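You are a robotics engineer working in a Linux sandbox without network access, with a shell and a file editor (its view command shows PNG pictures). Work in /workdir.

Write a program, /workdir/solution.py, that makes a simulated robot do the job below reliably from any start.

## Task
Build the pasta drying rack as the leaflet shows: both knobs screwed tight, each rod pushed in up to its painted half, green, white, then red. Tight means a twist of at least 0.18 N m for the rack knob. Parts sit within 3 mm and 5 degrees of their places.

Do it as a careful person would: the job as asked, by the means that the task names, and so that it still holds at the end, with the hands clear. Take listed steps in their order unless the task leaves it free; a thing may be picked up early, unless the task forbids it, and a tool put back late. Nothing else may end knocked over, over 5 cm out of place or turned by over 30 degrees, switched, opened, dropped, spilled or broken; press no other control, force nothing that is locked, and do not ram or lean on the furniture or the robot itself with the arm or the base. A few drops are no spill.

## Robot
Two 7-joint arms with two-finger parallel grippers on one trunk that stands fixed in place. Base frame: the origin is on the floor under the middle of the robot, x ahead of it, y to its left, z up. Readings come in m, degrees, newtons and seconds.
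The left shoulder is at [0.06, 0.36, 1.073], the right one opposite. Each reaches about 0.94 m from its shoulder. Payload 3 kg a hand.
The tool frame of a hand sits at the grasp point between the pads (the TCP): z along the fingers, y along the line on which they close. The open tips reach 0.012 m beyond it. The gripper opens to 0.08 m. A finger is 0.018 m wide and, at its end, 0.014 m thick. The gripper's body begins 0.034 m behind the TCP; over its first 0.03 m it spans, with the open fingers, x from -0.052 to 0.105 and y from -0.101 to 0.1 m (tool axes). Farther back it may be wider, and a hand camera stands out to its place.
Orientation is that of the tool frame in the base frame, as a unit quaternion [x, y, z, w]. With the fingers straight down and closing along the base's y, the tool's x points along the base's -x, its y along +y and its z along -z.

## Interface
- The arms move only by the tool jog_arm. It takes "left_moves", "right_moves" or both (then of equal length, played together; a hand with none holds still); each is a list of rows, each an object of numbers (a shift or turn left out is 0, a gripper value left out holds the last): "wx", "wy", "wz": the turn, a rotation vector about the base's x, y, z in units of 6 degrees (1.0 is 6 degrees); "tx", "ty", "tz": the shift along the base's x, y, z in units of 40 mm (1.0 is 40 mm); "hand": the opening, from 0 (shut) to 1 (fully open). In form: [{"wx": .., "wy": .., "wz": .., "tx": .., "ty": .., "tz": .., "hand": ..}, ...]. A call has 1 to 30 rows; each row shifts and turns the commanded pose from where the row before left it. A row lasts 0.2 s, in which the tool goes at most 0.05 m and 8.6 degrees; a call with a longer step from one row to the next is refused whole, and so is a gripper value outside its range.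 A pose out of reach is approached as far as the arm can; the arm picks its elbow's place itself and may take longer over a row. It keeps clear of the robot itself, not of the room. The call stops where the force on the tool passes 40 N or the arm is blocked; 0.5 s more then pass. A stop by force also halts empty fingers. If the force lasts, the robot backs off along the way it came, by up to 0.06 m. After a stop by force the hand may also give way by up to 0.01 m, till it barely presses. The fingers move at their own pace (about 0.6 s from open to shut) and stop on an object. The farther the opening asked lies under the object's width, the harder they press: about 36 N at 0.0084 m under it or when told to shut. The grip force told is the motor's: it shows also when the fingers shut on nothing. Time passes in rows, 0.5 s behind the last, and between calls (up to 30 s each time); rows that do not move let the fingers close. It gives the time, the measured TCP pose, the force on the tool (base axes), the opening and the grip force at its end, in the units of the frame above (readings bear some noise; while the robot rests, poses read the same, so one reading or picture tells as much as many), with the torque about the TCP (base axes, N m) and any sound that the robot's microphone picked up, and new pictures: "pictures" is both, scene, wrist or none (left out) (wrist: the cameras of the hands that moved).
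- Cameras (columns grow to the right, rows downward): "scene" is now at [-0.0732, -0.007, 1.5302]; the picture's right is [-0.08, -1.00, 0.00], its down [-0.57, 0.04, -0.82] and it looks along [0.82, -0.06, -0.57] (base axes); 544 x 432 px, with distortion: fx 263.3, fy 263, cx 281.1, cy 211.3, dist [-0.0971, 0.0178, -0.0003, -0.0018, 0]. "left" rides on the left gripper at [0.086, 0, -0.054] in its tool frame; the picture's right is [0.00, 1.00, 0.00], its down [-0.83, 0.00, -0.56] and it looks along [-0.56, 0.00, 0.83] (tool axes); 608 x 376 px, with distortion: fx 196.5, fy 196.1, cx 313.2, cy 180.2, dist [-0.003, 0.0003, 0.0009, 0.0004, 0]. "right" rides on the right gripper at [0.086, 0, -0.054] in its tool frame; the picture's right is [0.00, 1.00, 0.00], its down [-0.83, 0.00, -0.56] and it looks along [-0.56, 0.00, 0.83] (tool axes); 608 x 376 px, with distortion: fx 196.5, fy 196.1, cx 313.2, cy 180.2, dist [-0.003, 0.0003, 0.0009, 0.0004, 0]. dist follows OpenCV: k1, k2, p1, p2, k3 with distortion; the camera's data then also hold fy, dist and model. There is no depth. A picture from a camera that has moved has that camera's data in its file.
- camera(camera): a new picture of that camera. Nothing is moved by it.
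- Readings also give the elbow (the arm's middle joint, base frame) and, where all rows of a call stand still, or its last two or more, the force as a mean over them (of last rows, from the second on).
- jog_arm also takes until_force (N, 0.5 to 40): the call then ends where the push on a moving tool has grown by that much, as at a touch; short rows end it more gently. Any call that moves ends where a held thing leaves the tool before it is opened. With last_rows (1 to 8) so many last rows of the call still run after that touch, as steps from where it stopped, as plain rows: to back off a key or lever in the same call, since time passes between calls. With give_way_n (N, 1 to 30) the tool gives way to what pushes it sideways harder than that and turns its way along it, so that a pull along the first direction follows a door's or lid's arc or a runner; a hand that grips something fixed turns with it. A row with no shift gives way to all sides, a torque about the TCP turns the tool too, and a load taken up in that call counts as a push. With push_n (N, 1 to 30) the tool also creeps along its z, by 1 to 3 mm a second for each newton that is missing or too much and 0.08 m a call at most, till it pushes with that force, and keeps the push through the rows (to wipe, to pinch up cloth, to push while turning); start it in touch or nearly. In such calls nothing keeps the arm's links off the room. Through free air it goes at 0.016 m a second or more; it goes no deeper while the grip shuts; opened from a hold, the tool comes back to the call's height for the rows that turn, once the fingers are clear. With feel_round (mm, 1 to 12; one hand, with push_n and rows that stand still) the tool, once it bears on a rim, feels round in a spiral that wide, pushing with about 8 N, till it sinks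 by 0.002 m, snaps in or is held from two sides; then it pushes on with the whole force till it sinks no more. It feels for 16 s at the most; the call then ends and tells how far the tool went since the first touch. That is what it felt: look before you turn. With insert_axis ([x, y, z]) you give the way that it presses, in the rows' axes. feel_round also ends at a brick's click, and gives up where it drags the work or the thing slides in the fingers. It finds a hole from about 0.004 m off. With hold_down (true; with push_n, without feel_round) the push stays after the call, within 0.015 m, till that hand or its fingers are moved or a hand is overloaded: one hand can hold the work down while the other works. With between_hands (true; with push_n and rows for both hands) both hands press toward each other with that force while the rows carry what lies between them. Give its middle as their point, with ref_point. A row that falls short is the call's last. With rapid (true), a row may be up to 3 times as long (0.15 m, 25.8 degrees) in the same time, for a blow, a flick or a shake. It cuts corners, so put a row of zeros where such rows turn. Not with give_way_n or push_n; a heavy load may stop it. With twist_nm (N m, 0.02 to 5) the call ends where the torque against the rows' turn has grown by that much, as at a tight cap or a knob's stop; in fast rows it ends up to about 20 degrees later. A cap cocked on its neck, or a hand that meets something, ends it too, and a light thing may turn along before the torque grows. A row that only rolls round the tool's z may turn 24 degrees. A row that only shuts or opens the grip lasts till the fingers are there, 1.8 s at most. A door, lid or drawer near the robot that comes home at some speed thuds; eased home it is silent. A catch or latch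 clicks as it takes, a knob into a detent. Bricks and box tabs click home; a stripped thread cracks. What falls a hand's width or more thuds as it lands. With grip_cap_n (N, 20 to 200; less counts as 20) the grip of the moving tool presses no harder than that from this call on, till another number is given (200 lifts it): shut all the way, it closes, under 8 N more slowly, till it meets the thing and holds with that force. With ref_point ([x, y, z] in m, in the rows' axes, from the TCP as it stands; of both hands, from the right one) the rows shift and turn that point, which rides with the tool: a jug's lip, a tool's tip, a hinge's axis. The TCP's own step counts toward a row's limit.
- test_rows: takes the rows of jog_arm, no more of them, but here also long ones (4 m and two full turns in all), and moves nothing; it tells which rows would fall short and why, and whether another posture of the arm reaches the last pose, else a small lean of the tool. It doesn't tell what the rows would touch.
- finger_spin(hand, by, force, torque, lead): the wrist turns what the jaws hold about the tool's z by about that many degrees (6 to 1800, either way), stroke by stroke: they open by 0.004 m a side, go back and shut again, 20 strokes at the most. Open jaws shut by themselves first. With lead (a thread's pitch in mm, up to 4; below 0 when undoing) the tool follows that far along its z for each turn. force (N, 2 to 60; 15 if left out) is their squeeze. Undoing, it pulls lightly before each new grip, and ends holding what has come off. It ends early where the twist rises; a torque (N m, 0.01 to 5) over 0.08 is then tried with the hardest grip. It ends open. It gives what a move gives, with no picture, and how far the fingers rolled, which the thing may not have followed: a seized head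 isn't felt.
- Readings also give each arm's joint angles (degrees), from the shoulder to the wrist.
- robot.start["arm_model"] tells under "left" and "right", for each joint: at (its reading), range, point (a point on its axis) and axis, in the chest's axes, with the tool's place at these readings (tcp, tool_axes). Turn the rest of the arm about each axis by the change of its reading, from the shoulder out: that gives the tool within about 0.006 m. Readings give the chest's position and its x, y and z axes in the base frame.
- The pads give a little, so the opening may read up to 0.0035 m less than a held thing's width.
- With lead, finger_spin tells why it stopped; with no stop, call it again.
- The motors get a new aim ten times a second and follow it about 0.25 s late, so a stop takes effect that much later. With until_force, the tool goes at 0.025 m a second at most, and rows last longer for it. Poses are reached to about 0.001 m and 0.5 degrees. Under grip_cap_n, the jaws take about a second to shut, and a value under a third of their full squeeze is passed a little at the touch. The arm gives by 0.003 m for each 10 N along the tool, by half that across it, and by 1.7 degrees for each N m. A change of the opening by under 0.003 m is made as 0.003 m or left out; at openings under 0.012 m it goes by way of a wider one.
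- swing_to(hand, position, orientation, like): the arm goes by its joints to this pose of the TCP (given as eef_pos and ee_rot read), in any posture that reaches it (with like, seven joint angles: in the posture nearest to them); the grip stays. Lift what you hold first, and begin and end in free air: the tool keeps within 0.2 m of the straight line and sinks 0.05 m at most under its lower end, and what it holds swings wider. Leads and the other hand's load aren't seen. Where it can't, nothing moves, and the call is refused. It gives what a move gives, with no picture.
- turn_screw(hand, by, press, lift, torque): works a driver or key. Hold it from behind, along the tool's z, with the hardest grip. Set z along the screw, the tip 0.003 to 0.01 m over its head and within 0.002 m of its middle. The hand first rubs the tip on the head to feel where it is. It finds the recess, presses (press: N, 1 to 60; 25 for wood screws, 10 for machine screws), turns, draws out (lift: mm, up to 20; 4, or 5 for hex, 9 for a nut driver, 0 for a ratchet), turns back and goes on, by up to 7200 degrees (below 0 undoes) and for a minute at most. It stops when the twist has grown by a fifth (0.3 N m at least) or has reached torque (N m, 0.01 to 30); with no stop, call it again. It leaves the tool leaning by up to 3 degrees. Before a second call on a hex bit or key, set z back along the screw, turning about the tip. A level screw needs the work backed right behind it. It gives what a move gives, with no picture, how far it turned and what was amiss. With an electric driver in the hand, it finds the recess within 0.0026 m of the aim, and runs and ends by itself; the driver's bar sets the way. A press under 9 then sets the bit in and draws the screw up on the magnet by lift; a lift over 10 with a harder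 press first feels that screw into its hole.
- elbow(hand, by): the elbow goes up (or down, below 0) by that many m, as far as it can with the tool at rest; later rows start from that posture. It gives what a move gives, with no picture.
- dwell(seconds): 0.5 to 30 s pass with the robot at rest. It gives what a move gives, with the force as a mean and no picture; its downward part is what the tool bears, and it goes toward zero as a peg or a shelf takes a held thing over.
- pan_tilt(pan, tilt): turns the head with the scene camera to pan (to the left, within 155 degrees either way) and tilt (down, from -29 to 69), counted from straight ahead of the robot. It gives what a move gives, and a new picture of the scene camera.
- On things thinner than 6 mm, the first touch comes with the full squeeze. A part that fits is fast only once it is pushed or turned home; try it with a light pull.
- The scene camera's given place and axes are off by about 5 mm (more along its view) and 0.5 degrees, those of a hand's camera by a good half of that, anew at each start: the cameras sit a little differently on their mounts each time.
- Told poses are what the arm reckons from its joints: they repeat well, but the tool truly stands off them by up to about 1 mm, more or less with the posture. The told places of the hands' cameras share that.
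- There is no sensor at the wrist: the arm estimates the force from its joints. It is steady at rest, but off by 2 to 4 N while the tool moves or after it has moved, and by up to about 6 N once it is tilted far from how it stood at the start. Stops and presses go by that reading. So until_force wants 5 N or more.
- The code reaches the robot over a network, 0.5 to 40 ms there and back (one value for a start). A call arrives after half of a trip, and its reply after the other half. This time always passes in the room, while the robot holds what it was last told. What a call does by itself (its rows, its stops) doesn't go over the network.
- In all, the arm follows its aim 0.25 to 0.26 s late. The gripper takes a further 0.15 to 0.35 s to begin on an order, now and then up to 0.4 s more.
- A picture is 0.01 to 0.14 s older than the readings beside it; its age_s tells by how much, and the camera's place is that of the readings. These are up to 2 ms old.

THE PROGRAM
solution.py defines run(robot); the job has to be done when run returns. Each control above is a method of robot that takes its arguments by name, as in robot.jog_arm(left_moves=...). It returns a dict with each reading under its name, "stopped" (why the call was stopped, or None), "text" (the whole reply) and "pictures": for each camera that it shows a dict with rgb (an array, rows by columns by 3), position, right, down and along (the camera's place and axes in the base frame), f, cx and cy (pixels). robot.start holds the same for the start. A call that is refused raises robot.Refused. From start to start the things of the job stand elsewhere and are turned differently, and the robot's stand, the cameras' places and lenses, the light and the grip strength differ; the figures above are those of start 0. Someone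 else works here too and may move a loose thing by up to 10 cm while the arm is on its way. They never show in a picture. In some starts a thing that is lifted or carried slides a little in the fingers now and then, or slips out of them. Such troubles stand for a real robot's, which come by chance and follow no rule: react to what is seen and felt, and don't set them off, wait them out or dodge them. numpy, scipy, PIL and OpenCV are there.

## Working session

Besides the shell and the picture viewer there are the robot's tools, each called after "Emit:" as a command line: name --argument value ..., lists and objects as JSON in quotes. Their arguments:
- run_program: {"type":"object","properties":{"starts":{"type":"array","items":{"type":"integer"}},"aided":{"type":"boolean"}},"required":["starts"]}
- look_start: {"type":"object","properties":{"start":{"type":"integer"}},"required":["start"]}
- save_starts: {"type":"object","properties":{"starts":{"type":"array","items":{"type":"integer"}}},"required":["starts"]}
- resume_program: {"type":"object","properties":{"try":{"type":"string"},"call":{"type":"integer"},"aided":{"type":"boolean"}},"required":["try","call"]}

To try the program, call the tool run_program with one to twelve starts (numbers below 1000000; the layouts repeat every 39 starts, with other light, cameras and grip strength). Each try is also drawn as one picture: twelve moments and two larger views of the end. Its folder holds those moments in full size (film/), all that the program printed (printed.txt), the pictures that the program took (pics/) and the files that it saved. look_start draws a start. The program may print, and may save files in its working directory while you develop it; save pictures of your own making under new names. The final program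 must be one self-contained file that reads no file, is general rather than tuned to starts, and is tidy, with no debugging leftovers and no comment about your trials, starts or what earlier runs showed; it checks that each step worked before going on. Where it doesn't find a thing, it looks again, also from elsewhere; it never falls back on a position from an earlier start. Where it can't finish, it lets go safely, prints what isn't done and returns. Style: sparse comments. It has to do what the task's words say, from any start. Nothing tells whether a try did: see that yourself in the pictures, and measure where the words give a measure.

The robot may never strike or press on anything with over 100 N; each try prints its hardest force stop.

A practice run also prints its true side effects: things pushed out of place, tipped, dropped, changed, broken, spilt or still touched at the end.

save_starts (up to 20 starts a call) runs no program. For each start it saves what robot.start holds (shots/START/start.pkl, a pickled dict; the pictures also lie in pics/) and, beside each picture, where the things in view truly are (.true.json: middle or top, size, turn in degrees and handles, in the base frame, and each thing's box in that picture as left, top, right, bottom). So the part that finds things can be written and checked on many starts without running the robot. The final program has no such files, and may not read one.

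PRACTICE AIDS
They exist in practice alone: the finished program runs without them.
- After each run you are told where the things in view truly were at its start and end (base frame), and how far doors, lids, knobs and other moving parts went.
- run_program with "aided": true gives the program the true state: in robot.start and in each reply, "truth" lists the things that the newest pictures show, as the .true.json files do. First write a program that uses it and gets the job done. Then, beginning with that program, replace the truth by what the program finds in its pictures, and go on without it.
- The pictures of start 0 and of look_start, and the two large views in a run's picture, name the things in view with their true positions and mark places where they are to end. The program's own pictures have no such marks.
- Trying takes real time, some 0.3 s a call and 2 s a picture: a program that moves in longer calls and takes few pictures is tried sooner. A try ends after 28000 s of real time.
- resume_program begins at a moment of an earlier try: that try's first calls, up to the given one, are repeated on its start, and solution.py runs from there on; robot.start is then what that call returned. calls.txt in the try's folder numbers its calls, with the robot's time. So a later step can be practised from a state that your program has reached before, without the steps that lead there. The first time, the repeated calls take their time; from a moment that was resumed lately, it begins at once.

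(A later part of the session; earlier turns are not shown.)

```bash
cd /workdir; cut -c1-230 runs/010_start13/log.txt | sed -e 's/ q \[[^]]*\]//' | sed -n 1,100p
```

```text
1 t1 r survey [560.4 -250.0 1099.6] e [0.4 0.0 -0.4] [0.0 -0.2 -0.1] F [1 2 -2] Tz -0.03 o79.9 
3 t2 l survey [600.2 200.3 1100.3] e [0.2 0.3 0.3] [0.1 0.1 0.0] F [-2 -1 -0] Tz -0.25 o79.9 
6 t4 r  [470.9 -419.8 1080.6] e [0.9 0.2 0.6] [0.1 0.0 0.0] F [0 2 -2] Tz -0.06 o79.9 
7 t6 l  [659.8 233.2 1040.1] e [-0.2 0.2 0.1] [-0.1 -0.2 -0.1] F [-1 -1 1] Tz -0.21 o79.9 
9 t7 l  [659.7 183.7 979.8] e [-0.3 0.7 -0.2] [-0.1 0.1 0.2] F [1 1 -0] Tz -0.24 o79.9 
== post (-1, array([0.    , 0.0025, 0.    ]))
11 t11 l  [683.6 446.0 1000.8] e [-0.4 1.0 -0.2] [-0.1 -0.0 0.2] F [-1 2 2] Tz -0.54 o79.9 
     rack post [0.724, 0.445, 0.89] -88.0 0 [0.776, 1.005]
13 t12 l  [723.4 445.4 956.0] e [-0.6 0.4 0.0] [-0.1 -0.1 0.2] F [1 -1 1] Tz -0.36 o79.9 
14 t14 l grip [724.3 445.5 956.0] e [0.3 0.5 0.0] [0.0 -0.0 0.0] F [-2 0 1] Tz -0.42 o24.1 
16 t16 l lift [723.7 445.3 1011.5] e [-0.3 0.3 0.5] [-0.1 -0.0 -0.0] F [-0 1 -1] Tz -0.45 o24.1 
17 t19 l  [760.4 86.9 1008.2] e [-9.6 43.9 1.2] [-0.1 -0.3 -0.2] F [-2 2 -0] Tz -0.55 o24.1 left hand out of reach, approached as far as the arm can: row 10 (row 10: joint 5, 6 at its end (1 is at the
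19 t20 l  [766.6 82.7 1004.4] e [-53.4 39.7 17.4] [-0.3 -0.8 -0.5] F [-0 3 1] Tz -0.66 o24.1 left hand out of reach, approached as far as the arm can: row 1 (row 1: joint 5, 6 at its end (1 is at the 
     rack post [0.768, 0.082, 0.939] -91.0 1 [0.825, 1.054]
21 t21 l off [0.     0.0025 0.    ] [769.0 81.1 1002.7] e [-51.0 35.6 18.7] [-0.3 -0.8 -0.5] F [-1 2 -1] Tz -0.68 o24.1 left hand out of reach, approached as far as the arm can: row 1 (row 1: joint 5,
22 t22 l insert [774.1 77.7 993.5] e [-45.9 32.2 52.5] [-0.7 -1.4 -0.4] F [1 0 1] Tz -0.48 o24.1 left hand out of reach, approached as far as the arm can: row 4 (row 4: joint 5, 6 at its end (1 is at 
23 t23 l off [0. 0. 0.] [776.2 75.8 992.3] e [-43.8 32.8 8.3] [-0.7 -1.4 -0.6] F [-0 1 -0] Tz -0.48 o24.1 left hand out of reach, approached as far as the arm can: row 1 (row 1: joint 5, 6 at its end 
24 t24 l insert [779.4 73.6 986.5] e [-40.6 30.6 45.5] [-0.6 -1.8 -1.0] F [-1 -0 0] Tz -0.28 o24.1 left hand out of reach, approached as far as the arm can: row 3 (row 3: joint 5, 6 at its end (1 is a
25 t25 l grip [779.5 73.6 986.4] e [0.1 0.0 -0.1] [-0.0 -0.2 0.0] F [-1 -0 1] Tz -0.29 o79.9 
26 t26 l  [777.1 70.2 987.1] e [77.1 27.2 -59.9] [-0.7 -18.9 -0.9] F [-0 1 1] Tz -0.33 o79.9 left hand out of reach, approached as far as the arm can: row 1 (row 1: joint 5, 6 at its end (1 is at the 
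     rack post [0.886, 0.08, 0.794] -17.0 90 [0.782, 0.806]
     pasta rack base [0.82, 0.183, 0.779] -90.0 0 [0.76, 0.798]
28 t27 l  [751.5 145.5 1009.3] e [71.5 -217.5 -70.7] [-1.3 -22.3 -0.7] F [-0 0 -1] Tz -0.36 o79.9 left hand out of reach, approached as far as the arm can: row 2 (row 2: joint 5, 6 at its end (1 is at 
== post (1, array([0.0015, 0.    , 0.    ]))
30 t30 l  [756.2 445.9 1000.4] e [0.2 -1.1 -0.6] [0.1 0.1 0.0] F [0 3 -0] Tz -0.4 o79.9 
     rack post [0.796, 0.447, 0.89] -88.0 0 [0.776, 1.005]
32 t31 l  [796.2 445.3 956.0] e [0.2 -1.7 0.0] [0.1 0.1 0.0] F [0 2 2] Tz -0.5 o79.9 
33 t34 l grip [796.1 445.6 955.7] e [0.1 -1.4 -0.3] [0.1 0.1 0.0] F [1 2 0] Tz -0.52 o24.1 
35 t35 l lift [796.0 445.5 1010.8] e [0.0 -1.5 -0.2] [0.1 0.1 0.0] F [0 2 -0] Tz -0.59 o24.1 
36 t36 l  [769.7 321.6 1007.3] e [-0.3 -1.4 0.3] [0.2 -0.0 0.1] F [0 2 -1] Tz -0.56 o24.1 
38 t38 l  [820.2 321.4 987.1] e [0.2 -1.6 0.1] [0.2 -0.0 0.1] F [-2 0 1] Tz -0.58 o24.1 
     rack post [0.82, 0.322, 0.922] -90.0 0 [0.807, 1.036]
40 t38 l off [0.0015 0.     0.    ] [821.7 321.5 983.9] e [0.2 -1.5 -0.1] [0.1 -0.0 0.0] F [-1 1 1] Tz -0.54 o24.1 
41 t41 l insert [821.2 321.1 946.7] e [-0.3 -1.9 5.7] [0.6 -0.0 0.0] F [-1 2 0] Tz -0.7 o24.1 stopped in row 11 (left hand): the force on the tool changed by as much as was asked; the commanded pose no
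42 t42 l grip [821.9 321.4 945.8] e [0.4 -1.6 -0.9] [0.4 0.1 0.2] F [0 0 3] Tz -0.44 o79.9 
43 t44 l  [725.6 320.9 1027.3] e [25.6 -2.1 -19.7] [0.3 -6.7 0.3] F [-2 2 0] Tz -0.61 o79.9 left hand out of reach, approached as far as the arm can: row 4 (row 4: joint 5, 6 at its end (1 is at the sh
     rack post [0.82, 0.323, 0.881] -90.0 0 [0.767, 0.996]
     pasta rack base [0.82, 0.183, 0.779] -90.0 0 [0.76, 0.798]
45 t45 l  [723.4 322.4 1028.6] e [43.4 -40.6 -51.4] [0.2 -16.7 0.3] F [-1 1 1] Tz -0.41 o79.9 left hand out of reach, approached as far as the arm can: row 1 (row 1: joint 5, 6 at its end (1 is at the 
== rail (array([0.0025, 0.    , 0.    ]),)
     rack rail [0.682, 0.183, 0.797] -90.0 0 [0.782, 0.812]
47 t46 l  [721.9 320.8 1026.4] e [79.9 137.8 56.4] [0.0 -36.2 0.2] F [-1 0 0] Tz -0.52 o79.9 left hand out of reach, approached as far as the arm can: row 1 (row 1: joint 5, 6 at its end (1 is at the s
     rack rail [0.682, 0.183, 0.797] -90.0 0 [0.782, 0.812]
49 t47 l  [718.1 316.2 1021.7] e [36.1 115.7 145.7] [55.4 -53.5 -73.5] F [-1 -0 0] Tz -0.29 o47.9 left hand out of reach, approached as far as the arm can: row 1 (row 1: joint 5, 6 at its end (1 is at th
     rack rail [0.682, 0.183, 0.797] -90.0 0 [0.782, 0.812]
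51 t48 l  [715.8 313.0 1014.8] e [33.8 112.5 208.8] [54.4 -52.7 -71.8] F [-1 3 2] Tz -0.5 o47.9 left hand out of reach, approached as far as the arm can: row 1 (row 1: joint 5, 6 at its end (1 is at the 
52 t49 l grip [715.7 313.2 1014.8] e [-0.1 0.2 0.0] [0.0 0.0 0.0] F [-1 3 2] Tz -0.5 o0.0 
54 t50 l lift [713.4 309.9 1009.7] e [31.4 109.4 163.7] [53.4 -51.8 -69.6] F [-1 1 1] Tz -0.32 o0.0 left hand out of reach, approached as far as the arm can: row 1 (row 1: joint 5, 6 at its end (1 is at 
55 t50 l  [712.4 309.8 1008.7] e [-107.6 109.3 -20.3] [53.3 -51.9 -68.9] F [-0 2 2] Tz -0.3 o0.0 left hand out of reach, approached as far as the arm can: row 1 (row 1: joint 5, 6 at its end (1 is at the
57 t54 r  [729.9 -67.3 1039.7] e [-0.1 -0.3 -0.3] [-0.2 0.0 -0.0] F [-3 1 0] Tz -0.09 o79.9 
     rack rail [0.682, 0.183, 0.797] -90.0 0 [0.782, 0.812]
59 t54 l off [0.0025 0.     0.    ] [712.8 308.4 1007.8] e [-109.7 107.9 -18.2] [53.1 -52.0 -68.2] F [-0 0 2] Tz -0.26 o0.0 left hand out of reach, approached as far as the arm can: row 1 (row 1: joint 5
60 t55 l insert [713.0 308.2 1006.4] e [-109.5 107.7 30.4] [52.9 -51.6 -67.2] F [-1 0 2] Tz -0.42 o0.0 left hand out of reach, approached as far as the arm can: row 1 (row 1: joint 5, 6 at its end (1 is 
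61 t56 l off [0. 0. 0.] [713.4 306.9 1005.5] e [-106.6 106.4 -20.5] [52.7 -51.7 -66.5] F [1 0 1] Tz -0.22 o0.0 left hand out of reach, approached as far as the arm can: row 1 (row 1: joint 5, 6 at its en
62 t57 l insert [713.3 306.2 1004.2] e [-106.7 105.7 28.2] [52.0 -51.4 -65.8] F [-1 2 2] Tz -0.34 o0.0 left hand out of reach, approached as far as the arm can: row 1 (row 1: joint 5, 6 at its end (1 is 
63 t58 l grip [713.3 306.5 1004.2] e [0.0 0.3 0.0] [0.1 0.0 0.6] F [0 2 -1] Tz -0.37 o47.9 
64 t59 l  [712.5 305.1 1004.4] e [92.5 -95.4 -67.6] [-3.5 -33.9 12.7] F [-0 1 0] Tz -0.32 o47.9 left hand out of reach, approached as far as the arm can: row 1 (row 1: joint 5, 6 at its end (1 is at the 
     rack rail [0.682, 0.183, 0.797] -90.0 0 [0.782, 0.812]
     pasta rack base [0.82, 0.183, 0.779] -90.0 0 [0.76, 0.798]
66 t62 r  [471.2 -419.7 1080.9] e [1.2 0.3 0.9] [0.1 0.1 0.0] F [-1 2 -1] Tz -0.08 o79.9 
== knob (-1, array([0., 0., 0.]), False)
range 25 39.3587260741561 -84.6412739258439
67 t63 l  [710.1 308.9 1004.6] e [90.1 -174.1 54.6] [-3.6 -33.6 12.5] F [-0 1 0] Tz -0.33 o55.8 left hand out of reach, approached as far as the arm can: row 1 (row 1: joint 5, 6 at its end (1 is at the 
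69 t65 l  [646.9 504.3 872.4] e [3.9 -18.7 10.4] [-0.5 -1.3 3.5] F [-1 -1 2] Tz -0.19 o55.8 left hand out of reach, approached as far as the arm can: row 6 (row 6: joint 6, 7 at its end (1 is at the s
     rack knob [0.643, 0.523, 0.807] -88.0 0 [0.794, 0.821]
71 t66 l  [643.5 522.5 811.8] e [0.5 -0.5 -0.2] [0.0 0.1 0.0] F [-0 0 2] Tz -0.26 o55.8 
72 t68 l grip [643.5 522.9 812.0] e [0.5 -0.1 0.0] [0.0 0.1 0.0] F [-0 0 1] Tz -0.22 o30.6 
74 t69 l lift [641.7 522.1 826.7] e [-1.3 -0.9 -15.3] [0.2 -0.4 0.1] F [-1 -0 -0] Tz -0.23 o30.6 left hand out of reach, approached as far as the arm can: row 3 (row 3: joint 6, 7 at its end (1 is at 
75 t70 l  [640.9 520.7 838.2] e [-129.1 477.7 -205.3] [0.3 -0.4 -2.4] F [0 1 1] Tz -0.29 o30.6 left hand out of reach, approached as far as the arm can: row 1 (row 1: joint 6, 7 at its end (1 is at th
77 t71 l  [681.2 412.2 882.4] e [-138.8 369.2 -139.1] [0.6 -0.9 -1.7] F [0 -0 2] Tz -0.28 o30.6 left hand out of reach, approached as far as the arm can: row 3 (row 3: joint 5, 6 at its end (1 is at t
     rack knob [0.681, 0.413, 0.878] -88.0 1 [0.864, 0.892]
     pasta rack base [0.82, 0.183, 0.779] -90.0 0 [0.76, 0.798]
79 t72 l off [0. 0. 0.] [706.5 340.6 906.8] e [-113.5 297.6 -111.7] [1.1 -1.1 -50.8] F [-1 -0 -1] Tz -0.33 o30.6 left hand out of reach, approached as far as the arm can: row 2 (row 2: joint 5, 6 at i
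81 t75 l touch [712.1 319.5 912.8] e [-107.9 276.5 -94.7] [1.1 -1.8 -47.5] F [1 3 0] Tz -0.52 o30.6 left hand out of reach, approached as far as the arm can: row 12 (row 12: joint 5, 6 at its end (1 is
82 t76 l stroke 0 [718.2 300.6 911.3] e [-101.8 257.6 -1.1] [-1.4 -2.4 75.5] F [-1 1 0] Tz -0.39 o30.6 left hand out of reach, approached as far as the arm can: row 1 (row 1: joint 5, 6 at its end (1 i
     rack knob [0.718, 0.301, 0.907] -72.0 3 [0.893, 0.921]
84 t77 l grip [717.7 300.4 911.7] e [-0.5 -0.2 0.4] [0.0 0.0 0.0] F [-0 -0 0] Tz -0.31 o46.6 heard: thud
     rack knob [0.734, 0.318, 0.777] -76.0 142 [0.755, 0.799]
     pasta rack base [0.82, 0.183, 0.779] -90.0 0 [0.76, 0.798]
LOST left
87 t78 l  [716.8 300.3 921.6] e [-1.4 -0.3 -89.7] [0.1 -0.6 0.0] F [2 -0 -0] Tz -0.28 o79.9 left hand out of reach, approached as far as the arm can: row 1 (row 1: joint 5, 6 at its end (1 is at the sh
       rack post [0.886, 0.08, 0.794] -14.0 90
       rack post [0.82, 0.323, 0.881] -90.0 0
       rack rail [0.682, 0.183, 0.797] -90.0 0
       green drying rod [0.735, -0.066, 0.79] -90.0 90
       green drying rod [0.735, -0.208, 0.79] -90.0 90
       white drying rod [0.735, -0.03, 0.79] -90.0 90
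       white drying rod [0.735, -0.138, 0.79] -90.0 90
       white drying rod [0.735, -0.246, 0.79] -90.0 90
       red drying rod [0.735, -0.102, 0.79] -90.0 90
       red drying rod [0.735, -0.174, 0.79] -90.0 90
       rack knob [0.734, 0.308, 0.774] -77.0 179
       rack knob [0.645, 0.443, 0.807] -88.0 0
       rail board [0.682, 0.183, 0.771] -90.0 0
       pasta rack base [0.82, 0.183, 0.779] -90.0 0
       post board [0.718, 0.5, 0.783] -88.0 0
       pasta rack leaflet [1.082, 0.183, 0.893] -88.0 0
```

```bash
cd /workdir; for s in 13 9 1; do echo S$s; grep -E '^[0-9]+ t' runs/010_start$s/log.txt | sed -E 's/ e \[[^]]*\] \[[^]]*\] F \[[^]]*\] Tz [^ ]* o[^ ]*//' | cut -c1-110 | head -$([ $s = 9 ] && echo 24 || echo 13); done; grep -m1 'out of reach' runs/010_start13/log.txt | cut -c150-700; cat kin.py
```

```text
S13
1 t1 r survey [560.4 -250.0 1099.6] q [6 -8 6 123 1 64 2] 
3 t2 l survey [600.2 200.3 1100.3] q [9 2 8 112 -0 66 17] 
6 t4 r  [470.9 -419.8 1080.6] q [-3 -24 -5 142 -2 62 -6] 
7 t6 l  [659.8 233.2 1040.1] q [4 8 7 115 4 47 -26] 
9 t7 l  [659.7 183.7 979.8] q [14 13 3 120 -9 33 24] 
11 t11 l  [683.6 446.0 1000.8] q [-17 15 18 116 118 -6 -120] 
13 t12 l  [723.4 445.4 956.0] q [-6 25 6 106 126 -3 -127] 
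14 t14 l grip [724.3 445.5 956.0] q [-6 25 6 106 125 -3 -126] 
16 t16 l lift [723.7 445.3 1011.5] q [-37 26 43 106 111 -16 -121] 
17 t19 l  [760.4 86.9 1008.2] q [39 48 -18 60 163 -33 -137] left hand out of reach, approached as far as the a
19 t20 l  [766.6 82.7 1004.4] q [38 50 -18 58 163 -33 -137] left hand out of reach, approached as far as the a
21 t21 l off [0.     0.0025 0.    ] [769.0 81.1 1002.7] q [38 51 -17 56 163 -34 -137] left hand out of reach, 
22 t22 l insert [774.1 77.7 993.5] q [38 53 -17 54 162 -33 -136] left hand out of reach, approached as far as 
S9
1 t1 r survey [560.1 -249.8 1099.8] q [6 -7 6 123 1 65 2] 
3 t2 l survey [600.0 200.2 1099.3] q [11 1 6 113 -0 66 17] 
6 t4 r  [469.6 -420.0 1080.1] q [-3 -24 -5 142 -2 62 -6] 
7 t5 l  [659.6 132.9 1039.9] q [11 13 10 109 0 49 -15] 
9 t7 l  [660.3 83.6 980.9] q [23 19 3 111 -12 37 35] 
11 t12 l  [769.8 83.5 1015.8] q [5 36 24 83 -33 52 -124] 
12 t13 l  [839.8 82.4 810.7] q [15 63 10 66 -50 33 -109] 
14 t15 l touch [839.7 82.6 797.1] q [15 65 9 65 -50 32 -109] stopped in row 7 (left hand): the force on the to
15 t16 l press [839.8 82.6 797.0] q [15 65 9 65 -50 32 -109] 
16 t18 l drag [795.9 83.2 797.0] q [17 56 6 80 -55 27 -100] 
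17 t19 l  [792.9 83.5 868.5] q [15 48 9 84 -52 31 -104] 
19 t24 l  [660.3 83.6 1000.2] q [23 17 3 110 -12 39 34] 
21 t27 l  [739.4 345.7 1001.1] q [14 20 -18 124 -31 -12 33] 
23 t28 l  [779.1 345.0 956.1] q [11 30 -16 115 -29 -13 34] 
24 t29 l grip [779.1 345.1 955.7] q [11 30 -16 115 -29 -13 34] 
26 t31 l lift [779.6 345.8 1010.6] q [3 23 -7 115 -31 -6 32] 
27 t34 l  [798.1 -49.3 1007.9] q [54 49 -32 75 -19 27 61] 
29 t35 l  [847.0 -49.2 994.4] q [45 60 -28 56 -14 33 56] 
31 t36 l off [-0.     -0.0025 -0.    ] [847.8 -51.6 994.2] q [45 61 -28 54 -15 34 56] 
32 t37 l insert [848.8 -51.4 994.1] q [45 61 -28 54 -14 34 56] stopped in row 3 (left hand): the force on the 
33 t37 l off [-0. -0. -0.] [847.1 -50.7 994.0] q [45 60 -28 56 -15 32 56] 
34 t38 l insert [847.4 -50.2 993.9] q [45 60 -28 56 -15 32 56] stopped in row 3 (left hand): the force on the 
35 t40 l grip [846.9 -50.9 993.2] q [45 60 -28 56 -14 33 56] 
36 t42 l  [726.8 -51.0 1046.4] q [49 33 -19 86 -11 38 42] 
S1
1 t1 r survey [560.2 -250.1 1100.3] q [6 -7 7 122 1 65 2] 
3 t2 l survey [599.4 200.3 1100.2] q [10 1 7 113 -0 66 17] 
6 t4 r  [469.4 -420.4 1079.8] q [-4 -24 -4 142 -2 62 -7] 
7 t5 l  [659.6 82.4 1040.0] q [13 16 12 105 -2 50 -9] 
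9 t7 l  [660.2 32.8 981.1] q [26 23 4 105 -14 40 40] 
11 t9 l  [699.5 298.4 1001.4] q [14 17 -17 114 -112 -6 114] 
13 t11 l  [738.4 298.0 956.5] q [-5 26 3 107 -114 -1 112] 
14 t12 l grip [738.5 298.2 956.4] q [-5 26 3 107 -114 -1 112] 
16 t14 l lift [738.6 298.1 1012.2] q [-2 19 -1 114 -81 -2 80] 
17 t17 l  [770.3 -106.0 1008.0] q [27 46 12 71 -63 36 76] 
19 t19 l  [819.7 -106.9 988.1] q [27 59 13 52 -58 39 68] 
21 t19 l off [-0.0035 -0.     -0.    ] [816.2 -107.1 985.4] q [27 58 13 54 -59 38 69] 
22 t21 l insert [816.9 -107.1 974.5] q [27 59 12 54 -60 37 70] stopped in row 5 (left hand): the force on the 
roached as far as the arm can: row 10 (row 10: joint 5, 6 at its end (1 is at the shoulder); short by 0.044 m and 0.0 degrees)
import pickle,numpy as np
from scipy.spatial.transform import Rotation as Rot
from scipy.optimize import least_squares
np.set_printoptions(precision=4, suppress=True, linewidth=200)
M=pickle.load(open('/workdir/shots/0/start.pkl','rb'))['arm_model']
CH=np.array([0,0,1.073])
DOWN = np.diag([-1.0, 1.0, -1.0])
def rz(d): return Rot.from_euler('z', d, degrees=True).as_matrix()
def ry(d): return Rot.from_euler('y', d, degrees=True).as_matrix()
def rx(d): return Rot.from_euler('x', d, degrees=True).as_matrix()
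def ori(lean=0, yaw=0, roll=0): return rz(yaw) @ ry(-lean) @ DOWN @ rz(roll)
def rod(a,t):
    K=np.array([[0,-a[2],a[1]],[a[2],0,-a[0]],[-a[1],a[0],0]]); return np.eye(3)+np.sin(t)*K+(1-np.cos(t))*K@K
def fk(h,q,full=False):
    m=M[h]; R=np.eye(3); t=np.zeros(3); P=[];A=[]
    for i in range(7):
        a=np.array(m['axis'][i]); a=a/np.linalg.norm(a); p=np.array(m['point'][i])
        P.append(R@p+t+CH); A.append(R@a)
        r=rod(a,np.radians(q[i]-m['at'][i])); t=t+R@(p-r@p); R=R@r
    p=R@np.array(m['tcp'])+t+CH; RR=R@np.array(m['tool_axes']).T
    return (p,RR,np.array(P),np.array(A)) if full else (p,RR)
def ik(h,p,R,q0=None,margin=2,tries=3):
    lo,hi=np.array(M[h]['range']).T; lo=lo+margin; hi=hi-margin
    best=None; rng=np.random.default_rng(0)
    for k in range(tries):
        q=np.array(q0 if q0 is not None else [10,30,5,80,0,40,0.]) if k==0 else np.array([10,30,0,80,0,40,-45.])+rng.normal(size=7)*[30,20,40,20,70,30,80]
        q=np.clip(q,lo+1,hi-1)
        def f(q):
            a,B=fk(h,q); return np.r_[(a-p)*1000,Rot.from_matrix(B@R.T).as_rotvec(degrees=True)*3]
        def J(q):
            a,B,P,A=fk(h,q,True); return np.r_[np.cross(A,a-P).T*1000*np.pi/180,A.T*3]
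        s=least_squares(f,q,J,bounds=(lo,hi),max_nfev=60)
        e=np.linalg.norm(s.fun)
        if best is None or e<best[0]: best=(e,s.x)
        if e<0.3: break
    return best
if __name__=='__main__':
    for bx in (0.72,0.77,0.82,0.87):
      for by in (0.033,0.133,0.233):
        for side in (1,-1):
          s=f'{bx} {by} {side:+d}: '
          for h in ('left','right'):
            p=np.array([bx,by+side*0.139,1.0]); yaw=np.degrees(np.arctan2(p[1]-(0.36 if h=='left' else -0.36),p[0]-0.06))
            ok=[l for l in (0,5,10,15,20,30,45,60,75,90) if ik(h,p,ori(l,yaw),tries=1)[0]<0.5]
            s+=f'{h} {ok} '
          print(s)
```

```bash
cd /workdir; cat > lg.sh <<'EOF'
#!/bin/bash
# lg.sh rundir from to
sed -n "$2,$3p" runs/$1/log.txt | sed -E -e 's/ q \[[^]]*\]//' -e 's/stopped in row ([0-9]+) \((left|right) hand\): /STOP\1 /' -e 's/the force on the tool changed by as much as was asked; the commanded pose.*/force/' -e 's/(left|right) hand out of reach.*/OOR/' | cut -c1-${4:-150}
EOF
chmod +x lg.sh; ./lg.sh 010_start9 6 36
```

```text
11 t12 l  [769.8 83.5 1015.8] e [-0.2 0.5 0.8] [-0.1 -0.2 -0.1] F [1 -0 0] Tz 0.01 o0.0 
12 t13 l  [839.8 82.4 810.7] e [-0.2 -0.6 0.7] [-0.2 0.2 0.3] F [0 1 -1] Tz -0.11 o0.0 
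14 t15 l touch [839.7 82.6 797.1] e [-0.3 -0.4 12.1] [-0.3 0.1 0.1] F [1 -1 1] Tz 0.19 o0.0 STOP7 force
15 t16 l press [839.8 82.6 797.0] e [-0.2 -0.4 6.9] [-0.3 -0.1 0.2] F [-4 2 11] Tz 0.21 o0.0 
16 t18 l drag [795.9 83.2 797.0] e [1.9 0.2 6.9] [-0.4 -0.3 0.2] F [7 -1 9] Tz -0.1 o0.0 
17 t19 l  [792.9 83.5 868.5] e [-1.1 0.5 -1.6] [-0.0 0.1 0.1] F [1 1 -1] Tz -0.03 o0.0 
     pasta rack base [0.828, 0.088, 0.779] -82.0 0 [0.76, 0.798]
     rail board [0.712, 0.082, 0.771] -84.0 0 [0.76, 0.782]
19 t24 l  [660.3 83.6 1000.2] e [0.3 0.6 0.2] [-0.0 -0.1 0.2] F [2 0 1] Tz 0.06 o80.0 
== post (-1, array([-0.    , -0.0025, -0.    ]))
21 t27 l  [739.4 345.7 1001.1] e [-0.6 0.7 0.1] [-0.0 -0.0 0.2] F [2 0 -0] Tz -0.08 o80.0 
     rack post [0.78, 0.345, 0.89] -89.0 0 [0.776, 1.005]
23 t28 l  [779.1 345.0 956.1] e [-0.9 0.0 0.1] [0.1 0.1 0.3] F [2 -0 1] Tz 0.07 o80.0 
24 t29 l grip [779.1 345.1 955.7] e [-0.9 0.1 -0.3] [-0.0 0.1 0.2] F [1 -1 1] Tz 0.05 o24.2 
26 t31 l lift [779.6 345.8 1010.6] e [-0.4 0.8 -0.4] [0.1 0.1 0.3] F [3 -1 -2] Tz 0.04 o23.4 
27 t34 l  [798.1 -49.3 1007.9] e [0.6 1.3 0.9] [0.2 0.1 -0.0] F [3 -1 0] Tz 0.0 o23.4 
29 t35 l  [847.0 -49.2 994.4] e [-0.5 1.4 7.4] [0.1 0.1 -0.2] F [1 0 10] Tz 0.04 o23.8 
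     rack post [0.84, -0.049, 0.913] -82.0 6 [0.797, 1.028]
31 t36 l off [-0.     -0.0025 -0.    ] [847.8 -51.6 994.2] e [0.3 1.5 10.2] [0.6 -0.1 -0.1] F [2 2 13] Tz -0.1 o23.4 
32 t37 l insert [848.8 -51.4 994.1] e [1.3 1.7 53.1] [0.2 0.1 -0.0] F [3 -0 0] Tz -0.04 o23.4 STOP3 force
33 t37 l off [-0. -0. -0.] [847.1 -50.7 994.0] e [-0.4 -0.1 10.0] [-0.1 -0.3 -0.3] F [4 0 13] Tz -0.06 o23.4 
34 t38 l insert [847.4 -50.2 993.9] e [-0.1 0.4 52.9] [-0.1 -0.3 -0.2] F [3 -2 0] Tz 0.06 o23.4 STOP3 force
35 t40 l grip [846.9 -50.9 993.2] e [-0.6 -0.3 -0.7] [-0.1 0.2 -0.3] F [4 -1 1] Tz 0.11 o80.0 
36 t42 l  [726.8 -51.0 1046.4] e [-0.7 -0.4 -0.6] [-0.1 -0.4 0.1] F [3 -0 -1] Tz 0.0 o80.0 
     rack post [0.908, -0.009, 0.796] -58.0 106 [0.751, 0.841]
     pasta rack base [0.828, 0.088, 0.779] -82.0 0 [0.76, 0.798]
38 t45 l  [679.7 267.1 1079.4] e [-0.3 -0.9 -0.6] [-0.1 -0.0 -0.0] F [2 -2 0] Tz 0.0 o80.0 
== post (1, array([-0.0015, -0.    , -0.    ]))
40 t47 l  [811.6 343.8 1000.3] e [-0.4 -2.2 -0.7] [0.0 -0.0 0.1] F [1 -1 -0] Tz 0.01 o80.0 
     rack post [0.852, 0.346, 0.89] -89.0 0 [0.776, 1.005]
42 t49 l  [851.5 345.7 955.5] e [-0.5 -0.3 -0.5] [0.0 0.1 0.1] F [3 -0 -1] Tz -0.02 o80.0 
```

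```bash
cd /workdir; for s in 0 1 2 4 7 16; do echo S$s; grep -E "off \[|insert|== (post|rail)" runs/010_start$s/log.txt | sed -E -e 's/ q \[[^]]*\]//' -e 's/stopped in row ([0-9]+) \((left|right) hand\): /STOP\1 /' -e 's/the force on the tool changed.*//' | grep -E "==|insert" | head -14| sed -E 's/ Tz.*o[0-9.]+//; s/^[0-9]+ t[0-9]+ l insert//' | cut -c1-120; done
```

```text
S0
== post (-1, array([0.    , 0.0025, 0.    ]))
 [820.4 -104.3 950.4] e [0.4 0.2 9.4] [-0.4 -0.0 0.1] F [1 -1 -3] STOP11 
== post (1, array([-0.    , -0.0025, -0.    ]))
 [820.3 172.2 947.2] e [0.3 0.7 6.2] [0.4 -0.0 -0.1] F [0 1 -1] STOP11 
== rail (array([-0.0035, -0.    , -0.    ]),)
 [816.9 52.8 1007.7] e [0.4 1.3 31.7] [-0.6 -0.2 -0.1] F [3 0 1] STOP7 
 [819.2 52.1 982.2] e [-0.8 0.6 6.2] [0.3 -0.2 -0.1] F [2 -2 1] STOP13 
S1
== post (-1, array([-0.0035, -0.    , -0.    ]))
 [816.9 -107.1 974.5] e [0.4 -0.1 33.5] [-0.3 -0.5 0.0] F [-2 0 -1] STOP5 
 [820.1 -107.8 947.6] e [0.1 -0.8 6.6] [0.0 -0.1 0.0] F [-1 1 -1] STOP11 
== post (1, array([0.    , 0.0025, 0.    ]))
 [820.0 175.0 977.8] e [0.0 -0.5 36.8] [-0.1 -0.0 -0.2] F [-1 2 -1] STOP4 
 [820.5 172.9 974.3] e [0.5 -0.1 33.3] [-0.2 -0.0 -0.1] F [-2 -1 0] STOP4 
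== rail (array([-0.0035, -0.    , -0.    ]),)
 [815.9 50.5 1019.6] e [-0.6 0.0 43.6] [0.0 -0.2 0.2] F [0 1 1] STOP5 
 [820.2 50.7 981.6] e [0.2 0.2 5.6] [0.0 -0.1 0.1] F [-1 0 1] STOP13 
S2
== post (-1, array([-0.0035, -0.    , -0.    ]))
 [816.9 93.1 947.5] e [0.4 0.1 6.5] [-0.1 -0.2 -0.0] F [-0 -1 -0] STOP11 
== post (1, array([-0.0025, -0.    , -0.    ]))
 [817.6 373.4 947.0] e [0.1 0.4 6.0] [-0.0 0.1 0.1] F [-3 -1 0] STOP11 
== rail (array([-0.0035, -0.    , -0.    ]),)
 [815.8 251.0 1019.6] e [-0.7 0.5 43.6] [0.0 0.1 0.1] F [1 -0 0] STOP4 
 [819.3 251.1 981.8] e [-0.7 0.6 5.8] [0.0 0.1 0.1] F [2 -0 0] STOP13 
S4
== post (-1, array([0.    , 0.0015, 0.    ]))
 [820.1 -5.0 948.2] e [0.1 0.5 7.2] [-0.5 -0.2 0.0] F [-1 2 -2] STOP11 
== post (1, array([0.    , 0.0025, 0.    ]))
 [820.5 275.8 947.2] e [0.5 0.3 6.2] [-0.6 -0.1 -0.0] F [0 1 -3] STOP11 
== rail (array([-0.    , -0.0015, -0.    ]),)
 [820.2 151.2 981.9] e [0.2 1.2 5.9] [0.0 0.0 -0.3] F [3 2 1] STOP13 
S7
== post (-1, array([0.0015, 0.    , 0.    ]))
 [832.2 -106.9 946.1] e [-1.2 0.0 5.1] [0.1 -0.0 0.2] F [-0 -0 6] 
== post (1, array([0.    , 0.0015, 0.    ]))
 [821.0 173.6 947.1] e [-1.1 -0.8 6.1] [-0.0 -0.1 0.1] F [-0 0 7] 
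== rail (array([0.0025, 0.    , 0.    ]),)
 [827.8 50.3 982.3] e [-1.1 -0.2 6.3] [-0.2 0.2 0.1] F [2 0 -1] STOP13 
S16
== post (-1, array([-0.    , -0.0035, -0.    ]))
 [836.6 38.2 977.9] e [-0.8 -0.3 36.9] [-0.1 -0.0 0.1] F [-0 2 -2] STOP5 
 [836.9 41.8 946.8] e [-0.5 -0.2 5.8] [-0.1 -0.0 0.2] F [-1 2 -0] STOP11 
== post (1, array([-0.    , -0.0025, -0.    ]))
 [831.8 320.0 947.2] e [-0.8 0.5 6.2] [0.3 -0.0 0.0] F [-0 4 -1] STOP11 
== rail (array([0.    , 0.0035, 0.    ]),)
 [834.3 203.5 1019.7] e [-0.4 0.5 43.7] [-0.1 -0.1 -0.1] F [0 -1 -1] STOP4 
 [834.4 199.4 981.6] e [-0.3 -0.1 5.6] [-0.1 -0.1 -0.1] F [0 -1 -0] STOP13 
```

```bash
cd /workdir; grep -n "== knob\|^done\|== rod" runs/010_start1/log.txt | head -8; ./lg.sh 010_start1 75 215 | grep -v "grip\|back" | sed -E 's/ \[[-0-9. ]*\] e \[[^]]*\]//; s/the torque against.*/TWIST/' | cut -c1-110 | awk 'NR<26 || NR>45'
```

```text
63:== knob (-1, array([-0., -0., -0.]), False)
238:done 2217.9093828180717
258:== knob (1, array([0.003, 0.   , 0.   ]), False)
426:done 2340.5409065073736
448:== rod ('green', 0, array([0.    , 0.    , 0.0015]))
467:== rod ('green', 1, array([-0.    , -0.    , -0.0015]))
486:== rod ('white', 2, array([0., 0., 0.]))
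505:== rod ('white', 3, array([-0., -0., -0.]))
81 t90 l off [-0. -0. -0.] [-0.0 0.1 -0.3] F [-1 0 -2] Tz 0.17 o30.9 
83 t92 l touch [0.2 0.0 -0.2] F [-1 1 -1] Tz 0.14 o30.6 STOP6 force
84 t93 l stroke 0 [-0.2 -0.1 0.1] F [-2 -1 -0] Tz 0.25 o30.6 
     rack knob [0.82, -0.106, 1.009] -117.0 0 [0.995, 1.022]
     pasta rack base [0.82, 0.033, 0.779] -90.0 0 [0.76, 0.798]
89 t100 l stroke 43 [-0.0 -0.2 -0.1] F [-3 -0 -1] Tz 0.28 o30.9 
     rack knob [0.82, -0.107, 1.009] -179.0 0 [0.995, 1.022]
     pasta rack base [0.82, 0.033, 0.779] -90.0 0 [0.76, 0.798]
94 t106 l stroke 105 [0.0 -0.1 -0.1] F [-2 1 -1] Tz 0.33 o30.9 
     rack knob [0.82, -0.106, 1.008] 119.0 0 [0.995, 1.022]
     pasta rack base [0.82, 0.033, 0.779] -90.0 0 [0.76, 0.798]
99 t114 l stroke 168 [-0.1 -0.3 -0.2] F [-1 -0 1] Tz 0.15 o30.9 
103 t120 l stroke 230 [-0.0 -0.1 0.1] F [-0 1 -0] Tz 0.12 o31.3 
107 t127 l stroke 292 [-0.0 -0.3 0.1] F [-0 -0 1] Tz 0.16 o30.9 
111 t134 l stroke 354 [0.2 -0.2 -0.1] F [-1 -1 -0] Tz 0.16 o30.6 
115 t140 l stroke 416 [-0.1 -0.1 -0.1] F [-0 1 0] Tz 0.1 o31.3 
119 t149 l stroke 478 [0.2 -0.2 0.2] F [-1 -0 2] Tz 0.3 o30.6 
     rack knob [0.82, -0.106, 1.007] 109.0 0 [0.994, 1.021]
     pasta rack base [0.82, 0.033, 0.779] -90.0 0 [0.76, 0.798]
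124 t156 l stroke 540 [-0.2 0.2 -0.1] F [0 -2 0] Tz 0.23 o30.9 
128 t162 l stroke 602 [-0.1 -0.1 0.2] F [0 -0 0] Tz 0.12 o31.3 
132 t169 l stroke 664 [0.0 -0.2 0.2] F [-1 -1 0] Tz 0.23 o30.9 
136 t176 l stroke 725 [0.0 -0.0 0.1] F [-1 -1 -0] Tz 0.27 o31.3 
140 t182 l stroke 787 [0.2 -0.1 -0.1] F [-1 -2 0] Tz 0.27 o30.9 
144 t188 l stroke 849 [0.1 0.0 -0.3] F [-2 1 -1] Tz 0.21 o30.6 
211 t292 l stroke 1829 [-0.0 -0.2 -0.1] F [-3 -3 0] Tz 0.64 o30.6 
215 t298 l stroke 1891 [0.3 -0.0 0.3] F [-2 1 -1] Tz 0.22 o30.9 
```

```bash
cd /workdir; F="s/ \[[-0-9. ]*\] e \[[^]]*\]//; s/the torque.*/TWIST/"; ./lg.sh 010_start1 216 257 170| grep -v "grip\|back" | sed -E "$F" | cut -c1-110; echo; ./lg.sh 010_start1 410 447 170 | grep -v "grip\|back" | sed -E "$F" | cut -c1-110; grep -m1 "stroke.*stopped" runs/010_start1/log.txt | cut -c140-600
```

```text
219 t306 l stroke 1953 [0.2 0.0 0.1] F [-1 -1 1] Tz 0.26 o31.3 
     rack knob [0.82, -0.107, 1.002] 79.0 0 [0.988, 1.015]
     pasta rack base [0.82, 0.033, 0.779] -90.0 0 [0.76, 0.798]
224 t312 l stroke 2015 [0.0 -0.2 0.2] F [-4 -1 -1] Tz 0.47 o30.6 
228 t318 l stroke 2076 [-0.1 -0.1 -0.1] F [0 -1 1] Tz 0.03 o30.9 
232 t325 l stroke 2139 [-0.1 -0.2 0.9] F [-0 -3 -1] Tz 0.5 o30.9 
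236 t330 l stroke 2200 [-0.2 -0.1 44.3] F [-1 -2 0] Tz 0.29 o30.9 STOP4 TWIST
     rack knob [0.817, -0.105, 1.002] -82.0 0 [0.988, 1.015]
done 2217.9093828180717
239 t333 l  [0.3 0.1 0.4] F [-0 1 0] Tz 0.21 o46.6 
241 t335 l tight [0.4 -0.1 0.7] F [0 4 2] Tz 0.35 o31.6 
242 t336 l tight [0.2 0.2 0.4] F [0 3 -1] Tz 0.12 o30.9 
243 t337 l tight [0.3 0.1 0.5] F [-1 4 -2] Tz 0.28 o30.9 
244 t338 l tight [0.4 0.1 0.5] F [-0 3 0] Tz 0.3 o30.9 
     rack knob [0.818, -0.107, 1.002] -82.0 1 [0.988, 1.015]
     pasta rack base [0.819, 0.035, 0.779] -91.0 0 [0.76, 0.798]
246 t338 l tight [0.5 -0.2 0.6] F [-0 3 0] Tz 0.28 o30.9 
247 t339 l tight [0.4 0.2 0.4] F [-3 2 2] Tz 0.29 o30.9 
248 t340 l tight [0.5 0.0 0.7] F [-2 2 -0] Tz 0.42 o30.9 
249 t341 l tight [0.1 -0.2 0.7] F [0 3 -0] Tz 0.32 o31.3 
     rack knob [0.818, -0.105, 1.001] -83.0 0 [0.988, 1.015]
     pasta rack base [0.819, 0.035, 0.779] -91.0 0 [0.76, 0.798]
252 t344 l  [0.3 -0.0 0.1] F [-0 -0 1] Tz 0.2 o56.1 
     rack knob [0.818, -0.105, 1.001] -82.0 0 [0.988, 1.015]
     pasta rack base [0.819, 0.035, 0.779] -91.0 0 [0.76, 0.798]

     rack knob [0.821, 0.174, 1.001] -44.0 0 [0.988, 1.015]
406 t576 l stroke 2321 [0.1 0.1 153.3] F [-2 -0 2] Tz -0.06 o30.9 STOP3 TWIST
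     rack knob [0.821, 0.174, 1.001] -44.0 0 [0.988, 1.015]
411 t581 l stroke 2327 [-0.1 0.1 150.2] F [0 1 -0] Tz -0.07 o30.9 STOP3 TWIST
     rack knob [0.821, 0.174, 1.001] -47.0 0 [0.988, 1.015]
416 t586 l stroke 2337 [-0.3 0.1 156.9] F [0 1 -1] Tz 0.17 o30.6 STOP2 TWIST
     rack knob [0.82, 0.175, 1.001] -42.0 0 [0.988, 1.015]
done 2340.5409065073736
419 t588 l  [-0.2 -0.1 0.2] F [-0 1 -2] Tz 0.11 o46.6 
421 t590 l tight [-0.1 -0.0 0.3] F [1 -0 -1] Tz 0.2 o30.9 
422 t591 l tight [-0.2 0.0 0.5] F [-1 0 -0] Tz 0.29 o30.9 
423 t591 l tight [-0.2 0.1 0.4] F [-0 2 -2] Tz 0.43 o31.3 
424 t592 l tight [-0.1 0.1 0.2] F [-1 0 -2] Tz 0.28 o31.6 
     rack knob [0.82, 0.175, 1.001] -46.0 0 [0.988, 1.015]
     pasta rack base [0.819, 0.035, 0.779] -90.0 0 [0.76, 0.798]
426 t593 l tight [-0.1 0.2 0.4] F [-1 -2 -2] Tz 0.24 o31.6 
427 t594 l tight [-0.1 0.2 0.1] F [-0 -2 -1] Tz 0.14 o31.3 
428 t594 l tight [0.2 0.0 0.3] F [-2 -1 -0] Tz 0.1 o30.9 
429 t595 l tight [0.1 -0.1 0.5] F [1 -1 -2] Tz 0.41 o30.9 
     rack knob [0.82, 0.175, 1.001] -46.0 0 [0.988, 1.015]
     pasta rack base [0.819, 0.035, 0.779] -90.0 0 [0.76, 0.798]
432 t598 l  [-0.2 -0.0 -0.0] F [-1 1 -2] Tz 0.14 o55.8 
     rack knob [0.82, 0.175, 1.001] -46.0 0 [0.988, 1.015]
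     pasta rack base [0.819, 0.035, 0.779] -90.0 0 [0.76, 0.798]
434 t601 l  [0.1 0.1 0.0] F [-0 -0 -2] Tz 0.15 o55.8 
435 t602 r  [-0.2 0.6 -0.1] F [2 -0 -0] Tz 0.03 o79.9 
in row 7 (left hand): the torque grew by the amount asked; the commanded pose is now the measured one
```

```bash
cd /workdir; ls runs/010_start1 | grep -v snap; cat runs/010_start1/printed.txt | head -30; head -5 runs/010_start1/calls.txt; python3 -c "
import pickle
p=pickle.load(open('runs/010_start1/snap_250.pkl','rb')) if False else None
import glob
f=sorted(glob.glob('runs/010_start1/snap_*.pkl'))
p=pickle.load(open(f[-1],'rb'))
for t in p['truth'][:30]: print(t)
print(p.keys(), p['state'].keys())
" | cut -c1-330
```

```text
calls.txt
film
film.png
log.txt
pics
printed.txt
solution.py
1 0.9 s jog_arm
2 1.0 s camera
3 1.9 s jog_arm
4 1.9 s camera
5 2.0 s camera
{'name': 'rack post', 'centre': [0.818, -0.105, 0.881], 'size': [0.024, 0.024, 0.229], 'yaw': -92.0, 'tilt': 0, 'foot_top_z': [0.767, 0.996]}
{'name': 'rack post', 'centre': [0.82, 0.174, 0.881], 'size': [0.024, 0.024, 0.229], 'yaw': -91.0, 'tilt': 0, 'foot_top_z': [0.767, 0.996]}
{'name': 'rack rail', 'centre': [0.819, 0.035, 0.973], 'size': [0.315, 0.026, 0.03], 'yaw': -90.0, 'tilt': 0, 'foot_top_z': [0.958, 0.988]}
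{'name': 'green drying rod', 'centre': [0.819, 0.14, 0.973], 'size': [0.015, 0.015, 0.236], 'yaw': -89.0, 'tilt': 92, 'foot_top_z': [0.958, 0.987]}
{'name': 'green drying rod', 'centre': [0.819, 0.105, 0.973], 'size': [0.015, 0.015, 0.236], 'yaw': -90.0, 'tilt': 92, 'foot_top_z': [0.96, 0.986]}
{'name': 'white drying rod', 'centre': [0.819, 0.07, 0.973], 'size': [0.015, 0.015, 0.236], 'yaw': -89.0, 'tilt': 92, 'foot_top_z': [0.96, 0.986]}
{'name': 'white drying rod', 'centre': [0.819, 0.035, 0.973], 'size': [0.015, 0.015, 0.236], 'yaw': -89.0, 'tilt': 92, 'foot_top_z': [0.96, 0.986]}
{'name': 'white drying rod', 'centre': [0.819, 0.0, 0.973], 'size': [0.015, 0.015, 0.236], 'yaw': -89.0, 'tilt': 92, 'foot_top_z': [0.96, 0.986]}
{'name': 'red drying rod', 'centre': [0.819, -0.035, 0.973], 'size': [0.015, 0.015, 0.236], 'yaw': -89.0, 'tilt': 92, 'foot_top_z': [0.96, 0.986]}
{'name': 'red drying rod', 'centre': [0.818, -0.07, 0.973], 'size': [0.015, 0.015, 0.236], 'yaw': -90.0, 'tilt': 92, 'foot_top_z': [0.96, 0.986]}
{'name': 'rack knob', 'centre': [0.818, -0.105, 1.001], 'size': [0.032, 0.032, 0.027], 'yaw': -82.0, 'tilt': 0, 'foot_top_z': [0.988, 1.015]}
{'name': 'rack knob', 'centre': [0.82, 0.174, 1.001], 'size': [0.032, 0.032, 0.027], 'yaw': -46.0, 'tilt': 0, 'foot_top_z': [0.988, 1.015]}
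{'name': 'post board', 'centre': [0.735, 0.353, 0.783], 'size': [0.2, 0.22, 0.047], 'yaw': -90.0, 'tilt': 0, 'foot_top_z': [0.76, 0.807]}
{'name': 'rod board', 'centre': [0.728, -0.278, 0.774], 'size': [0.242, 0.29, 0.028], 'yaw': -89.0, 'tilt': 0, 'foot_top_z': [0.76, 0.788]}
dict_keys(['position', 'right', 'down', 'along', 'f', 'cx', 'cy', 'fy', 'dist', 'model', 'age_s', 'cam', 'tag', 'n', 'state', 'truth', 'png']) dict_keys(['stopped', 'text', 't', 'left_eef_pos', 'left_ee_rot', 'left_contact_force', 'left_wrist_torque', 'left_opening', 'left_finger_force', 'left_joint angles', 'left_elbow', 'right
```

```bash
cd /workdir; F="s/ \[[-0-9. ]*\] e \[[^]]*\]//; s/the torque.*/TWIST/"; for s in 4 16 7; do echo S$s;  grep -n "== knob\|^done" runs/010_start$s/log.txt | head -8; done; ./lg.sh 010_start4 60 400 170 | grep -v "grip\|back" | sed -E "$F" | cut -c1-100 | awk '/stroke (19|2[0-9])[0-9][0-9] /{f=1} f' | head -50
```

```text
S4
57:== knob (-1, array([0., 0., 0.]), False)
747:done 3002.381266677798
767:== knob (1, array([-0.003, -0.   , -0.   ]), True)
1006:== knob (1, array([-0.003, -0.   , -0.   ]), True)
S16
84:== knob (-1, array([-0.002, -0.   , -0.   ]), False)
921:done 3001.3927196965037
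941:== knob (1, array([-0.0012, -0.    , -0.    ]), True)
1310:== knob (1, array([-0.0012, -0.    , -0.    ]), True)
S7
73:== knob (-1, array([-0., -0., -0.]), False)
328:done 2263.1362409569706
348:== knob (1, array([-0.002, -0.   , -0.   ]), True)
524:done 2274.575901673265
163 t243 l stroke 1919 [0.1 -0.2 0.2] F [1 1 1] Tz -0.03 o31.0 
     rack knob [0.82, -0.006, 1.002] 109.0 0 [0.989, 1.016]
     pasta rack base [0.82, 0.134, 0.779] -90.0 0 [0.76, 0.798]
168 t250 l stroke 2015 [-0.1 -0.2 -0.1] F [1 1 3] Tz -0.07 o31.0 
172 t258 l stroke 2111 [0.2 -0.1 0.1] F [2 -2 1] Tz 0.01 o30.7 
176 t265 l stroke 2206 [-0.1 -0.2 22.0] F [1 2 1] Tz -0.23 o30.7 STOP11 TWIST
     rack knob [0.817, -0.002, 1.001] -150.0 0 [0.988, 1.015]
181 t270 l stroke 2281 [0.1 0.1 88.0] F [0 3 -2] Tz -0.5 o30.7 STOP3 TWIST
     rack knob [0.821, -0.005, 1.002] -153.0 1 [0.988, 1.015]
186 t275 l stroke 2289 [0.1 -0.1 78.9] F [1 2 -2] Tz -0.47 o30.7 STOP4 TWIST
     rack knob [0.817, -0.007, 1.002] -161.0 1 [0.988, 1.015]
191 t281 l stroke 2306 [-0.0 0.1 73.4] F [-1 2 -0] Tz -0.16 o30.7 STOP5 TWIST
     rack knob [0.819, -0.006, 1.001] -164.0 0 [0.988, 1.015]
196 t286 l stroke 2328 [0.1 0.1 92.7] F [-1 2 -2] Tz -0.32 o31.4 STOP2 TWIST
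     rack knob [0.821, -0.005, 1.002] -164.0 0 [0.988, 1.015]
201 t290 l stroke 2332 [-0.1 0.3 93.3] F [-1 4 -1] Tz -0.45 o31.4 STOP2 TWIST
     rack knob [0.819, -0.005, 1.001] -164.0 0 [0.988, 1.015]
206 t295 l stroke 2334 [-0.0 0.1 93.2] F [-3 1 2] Tz -0.37 o31.4 STOP2 TWIST
     rack knob [0.821, -0.005, 1.002] -164.0 1 [0.988, 1.015]
211 t300 l stroke 2337 [0.0 0.0 93.4] F [-2 2 -2] Tz -0.31 o31.4 STOP2 TWIST
     rack knob [0.821, -0.005, 1.002] -164.0 0 [0.988, 1.015]
216 t304 l stroke 2340 [-0.2 0.2 93.4] F [-1 3 -1] Tz -0.19 o31.4 STOP2 TWIST
     rack knob [0.819, -0.005, 1.001] -164.0 0 [0.988, 1.015]
221 t308 l stroke 2342 [0.0 -0.0 93.8] F [-4 2 -0] Tz -0.23 o31.4 STOP2 TWIST
     rack knob [0.819, -0.006, 1.002] -164.0 0 [0.988, 1.015]
226 t314 l stroke 2345 [0.3 -0.1 75.1] F [1 4 -1] Tz -0.3 o30.7 STOP4 TWIST
     rack knob [0.819, -0.006, 1.002] -164.0 0 [0.988, 1.015]
231 t318 l stroke 2366 [-0.4 0.2 93.3] F [-1 3 -1] Tz -0.33 o31.4 STOP2 TWIST
     rack knob [0.819, -0.005, 1.001] -164.0 0 [0.988, 1.015]
236 t323 l stroke 2368 [0.0 -0.1 72.9] F [2 1 0] Tz -0.32 o30.7 STOP5 TWIST
     rack knob [0.82, -0.006, 1.002] -164.0 0 [0.988, 1.015]
241 t328 l stroke 2391 [-0.1 0.0 92.7] F [-2 3 -0] Tz -0.18 o31.4 STOP2 TWIST
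     rack knob [0.819, -0.006, 1.001] -164.0 0 [0.988, 1.015]
246 t332 l stroke 2395 [-0.2 0.1 93.7] F [-1 3 -1] Tz -0.16 o31.4 STOP2 TWIST
     rack knob [0.819, -0.006, 1.002] -164.0 0 [0.988, 1.015]
251 t338 l stroke 2397 [0.0 -0.1 70.2] F [0 2 -2] Tz -0.28 o30.7 STOP5 TWIST
     rack knob [0.818, -0.006, 1.002] -165.0 0 [0.988, 1.015]
256 t342 l stroke 2423 [-0.0 0.0 93.5] F [-1 3 0] Tz -0.37 o31.4 STOP2 TWIST
     rack knob [0.819, -0.005, 1.001] -164.0 0 [0.988, 1.015]
261 t347 l stroke 2425 [-0.4 0.0 92.5] F [2 2 -1] Tz -0.15 o31.0 STOP2 TWIST
     rack knob [0.82, -0.005, 1.002] -170.0 0 [0.988, 1.015]
266 t351 l stroke 2429 [-0.1 -0.1 92.9] F [-2 3 -0] Tz -0.15 o31.0 STOP2 TWIST
     rack knob [0.82, -0.005, 1.002] -172.0 0 [0.988, 1.015]
271 t356 l stroke 2432 [-0.3 0.1 93.2] F [-1 4 -3] Tz -0.37 o30.7 STOP2 TWIST
     rack knob [0.817, -0.006, 1.001] -172.0 0 [0.988, 1.015]
276 t360 l stroke 2434 [-0.1 -0.0 93.2] F [-3 1 -1] Tz -0.23 o30.7 STOP2 TWIST
     rack knob [0.818, -0.005, 1.001] -172.0 0 [0.988, 1.015]
281 t364 l stroke 2437 [0.1 -0.1 92.1] F [-3 0 0] Tz 0.03 o31.0 STOP2 TWIST
     rack knob [0.82, -0.005, 1.002] -173.0 1 [0.988, 1.015]
286 t369 l stroke 2441 [-0.1 0.3 89.6] F [-1 1 1] Tz -0.16 o31.0 STOP3 TWIST
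```

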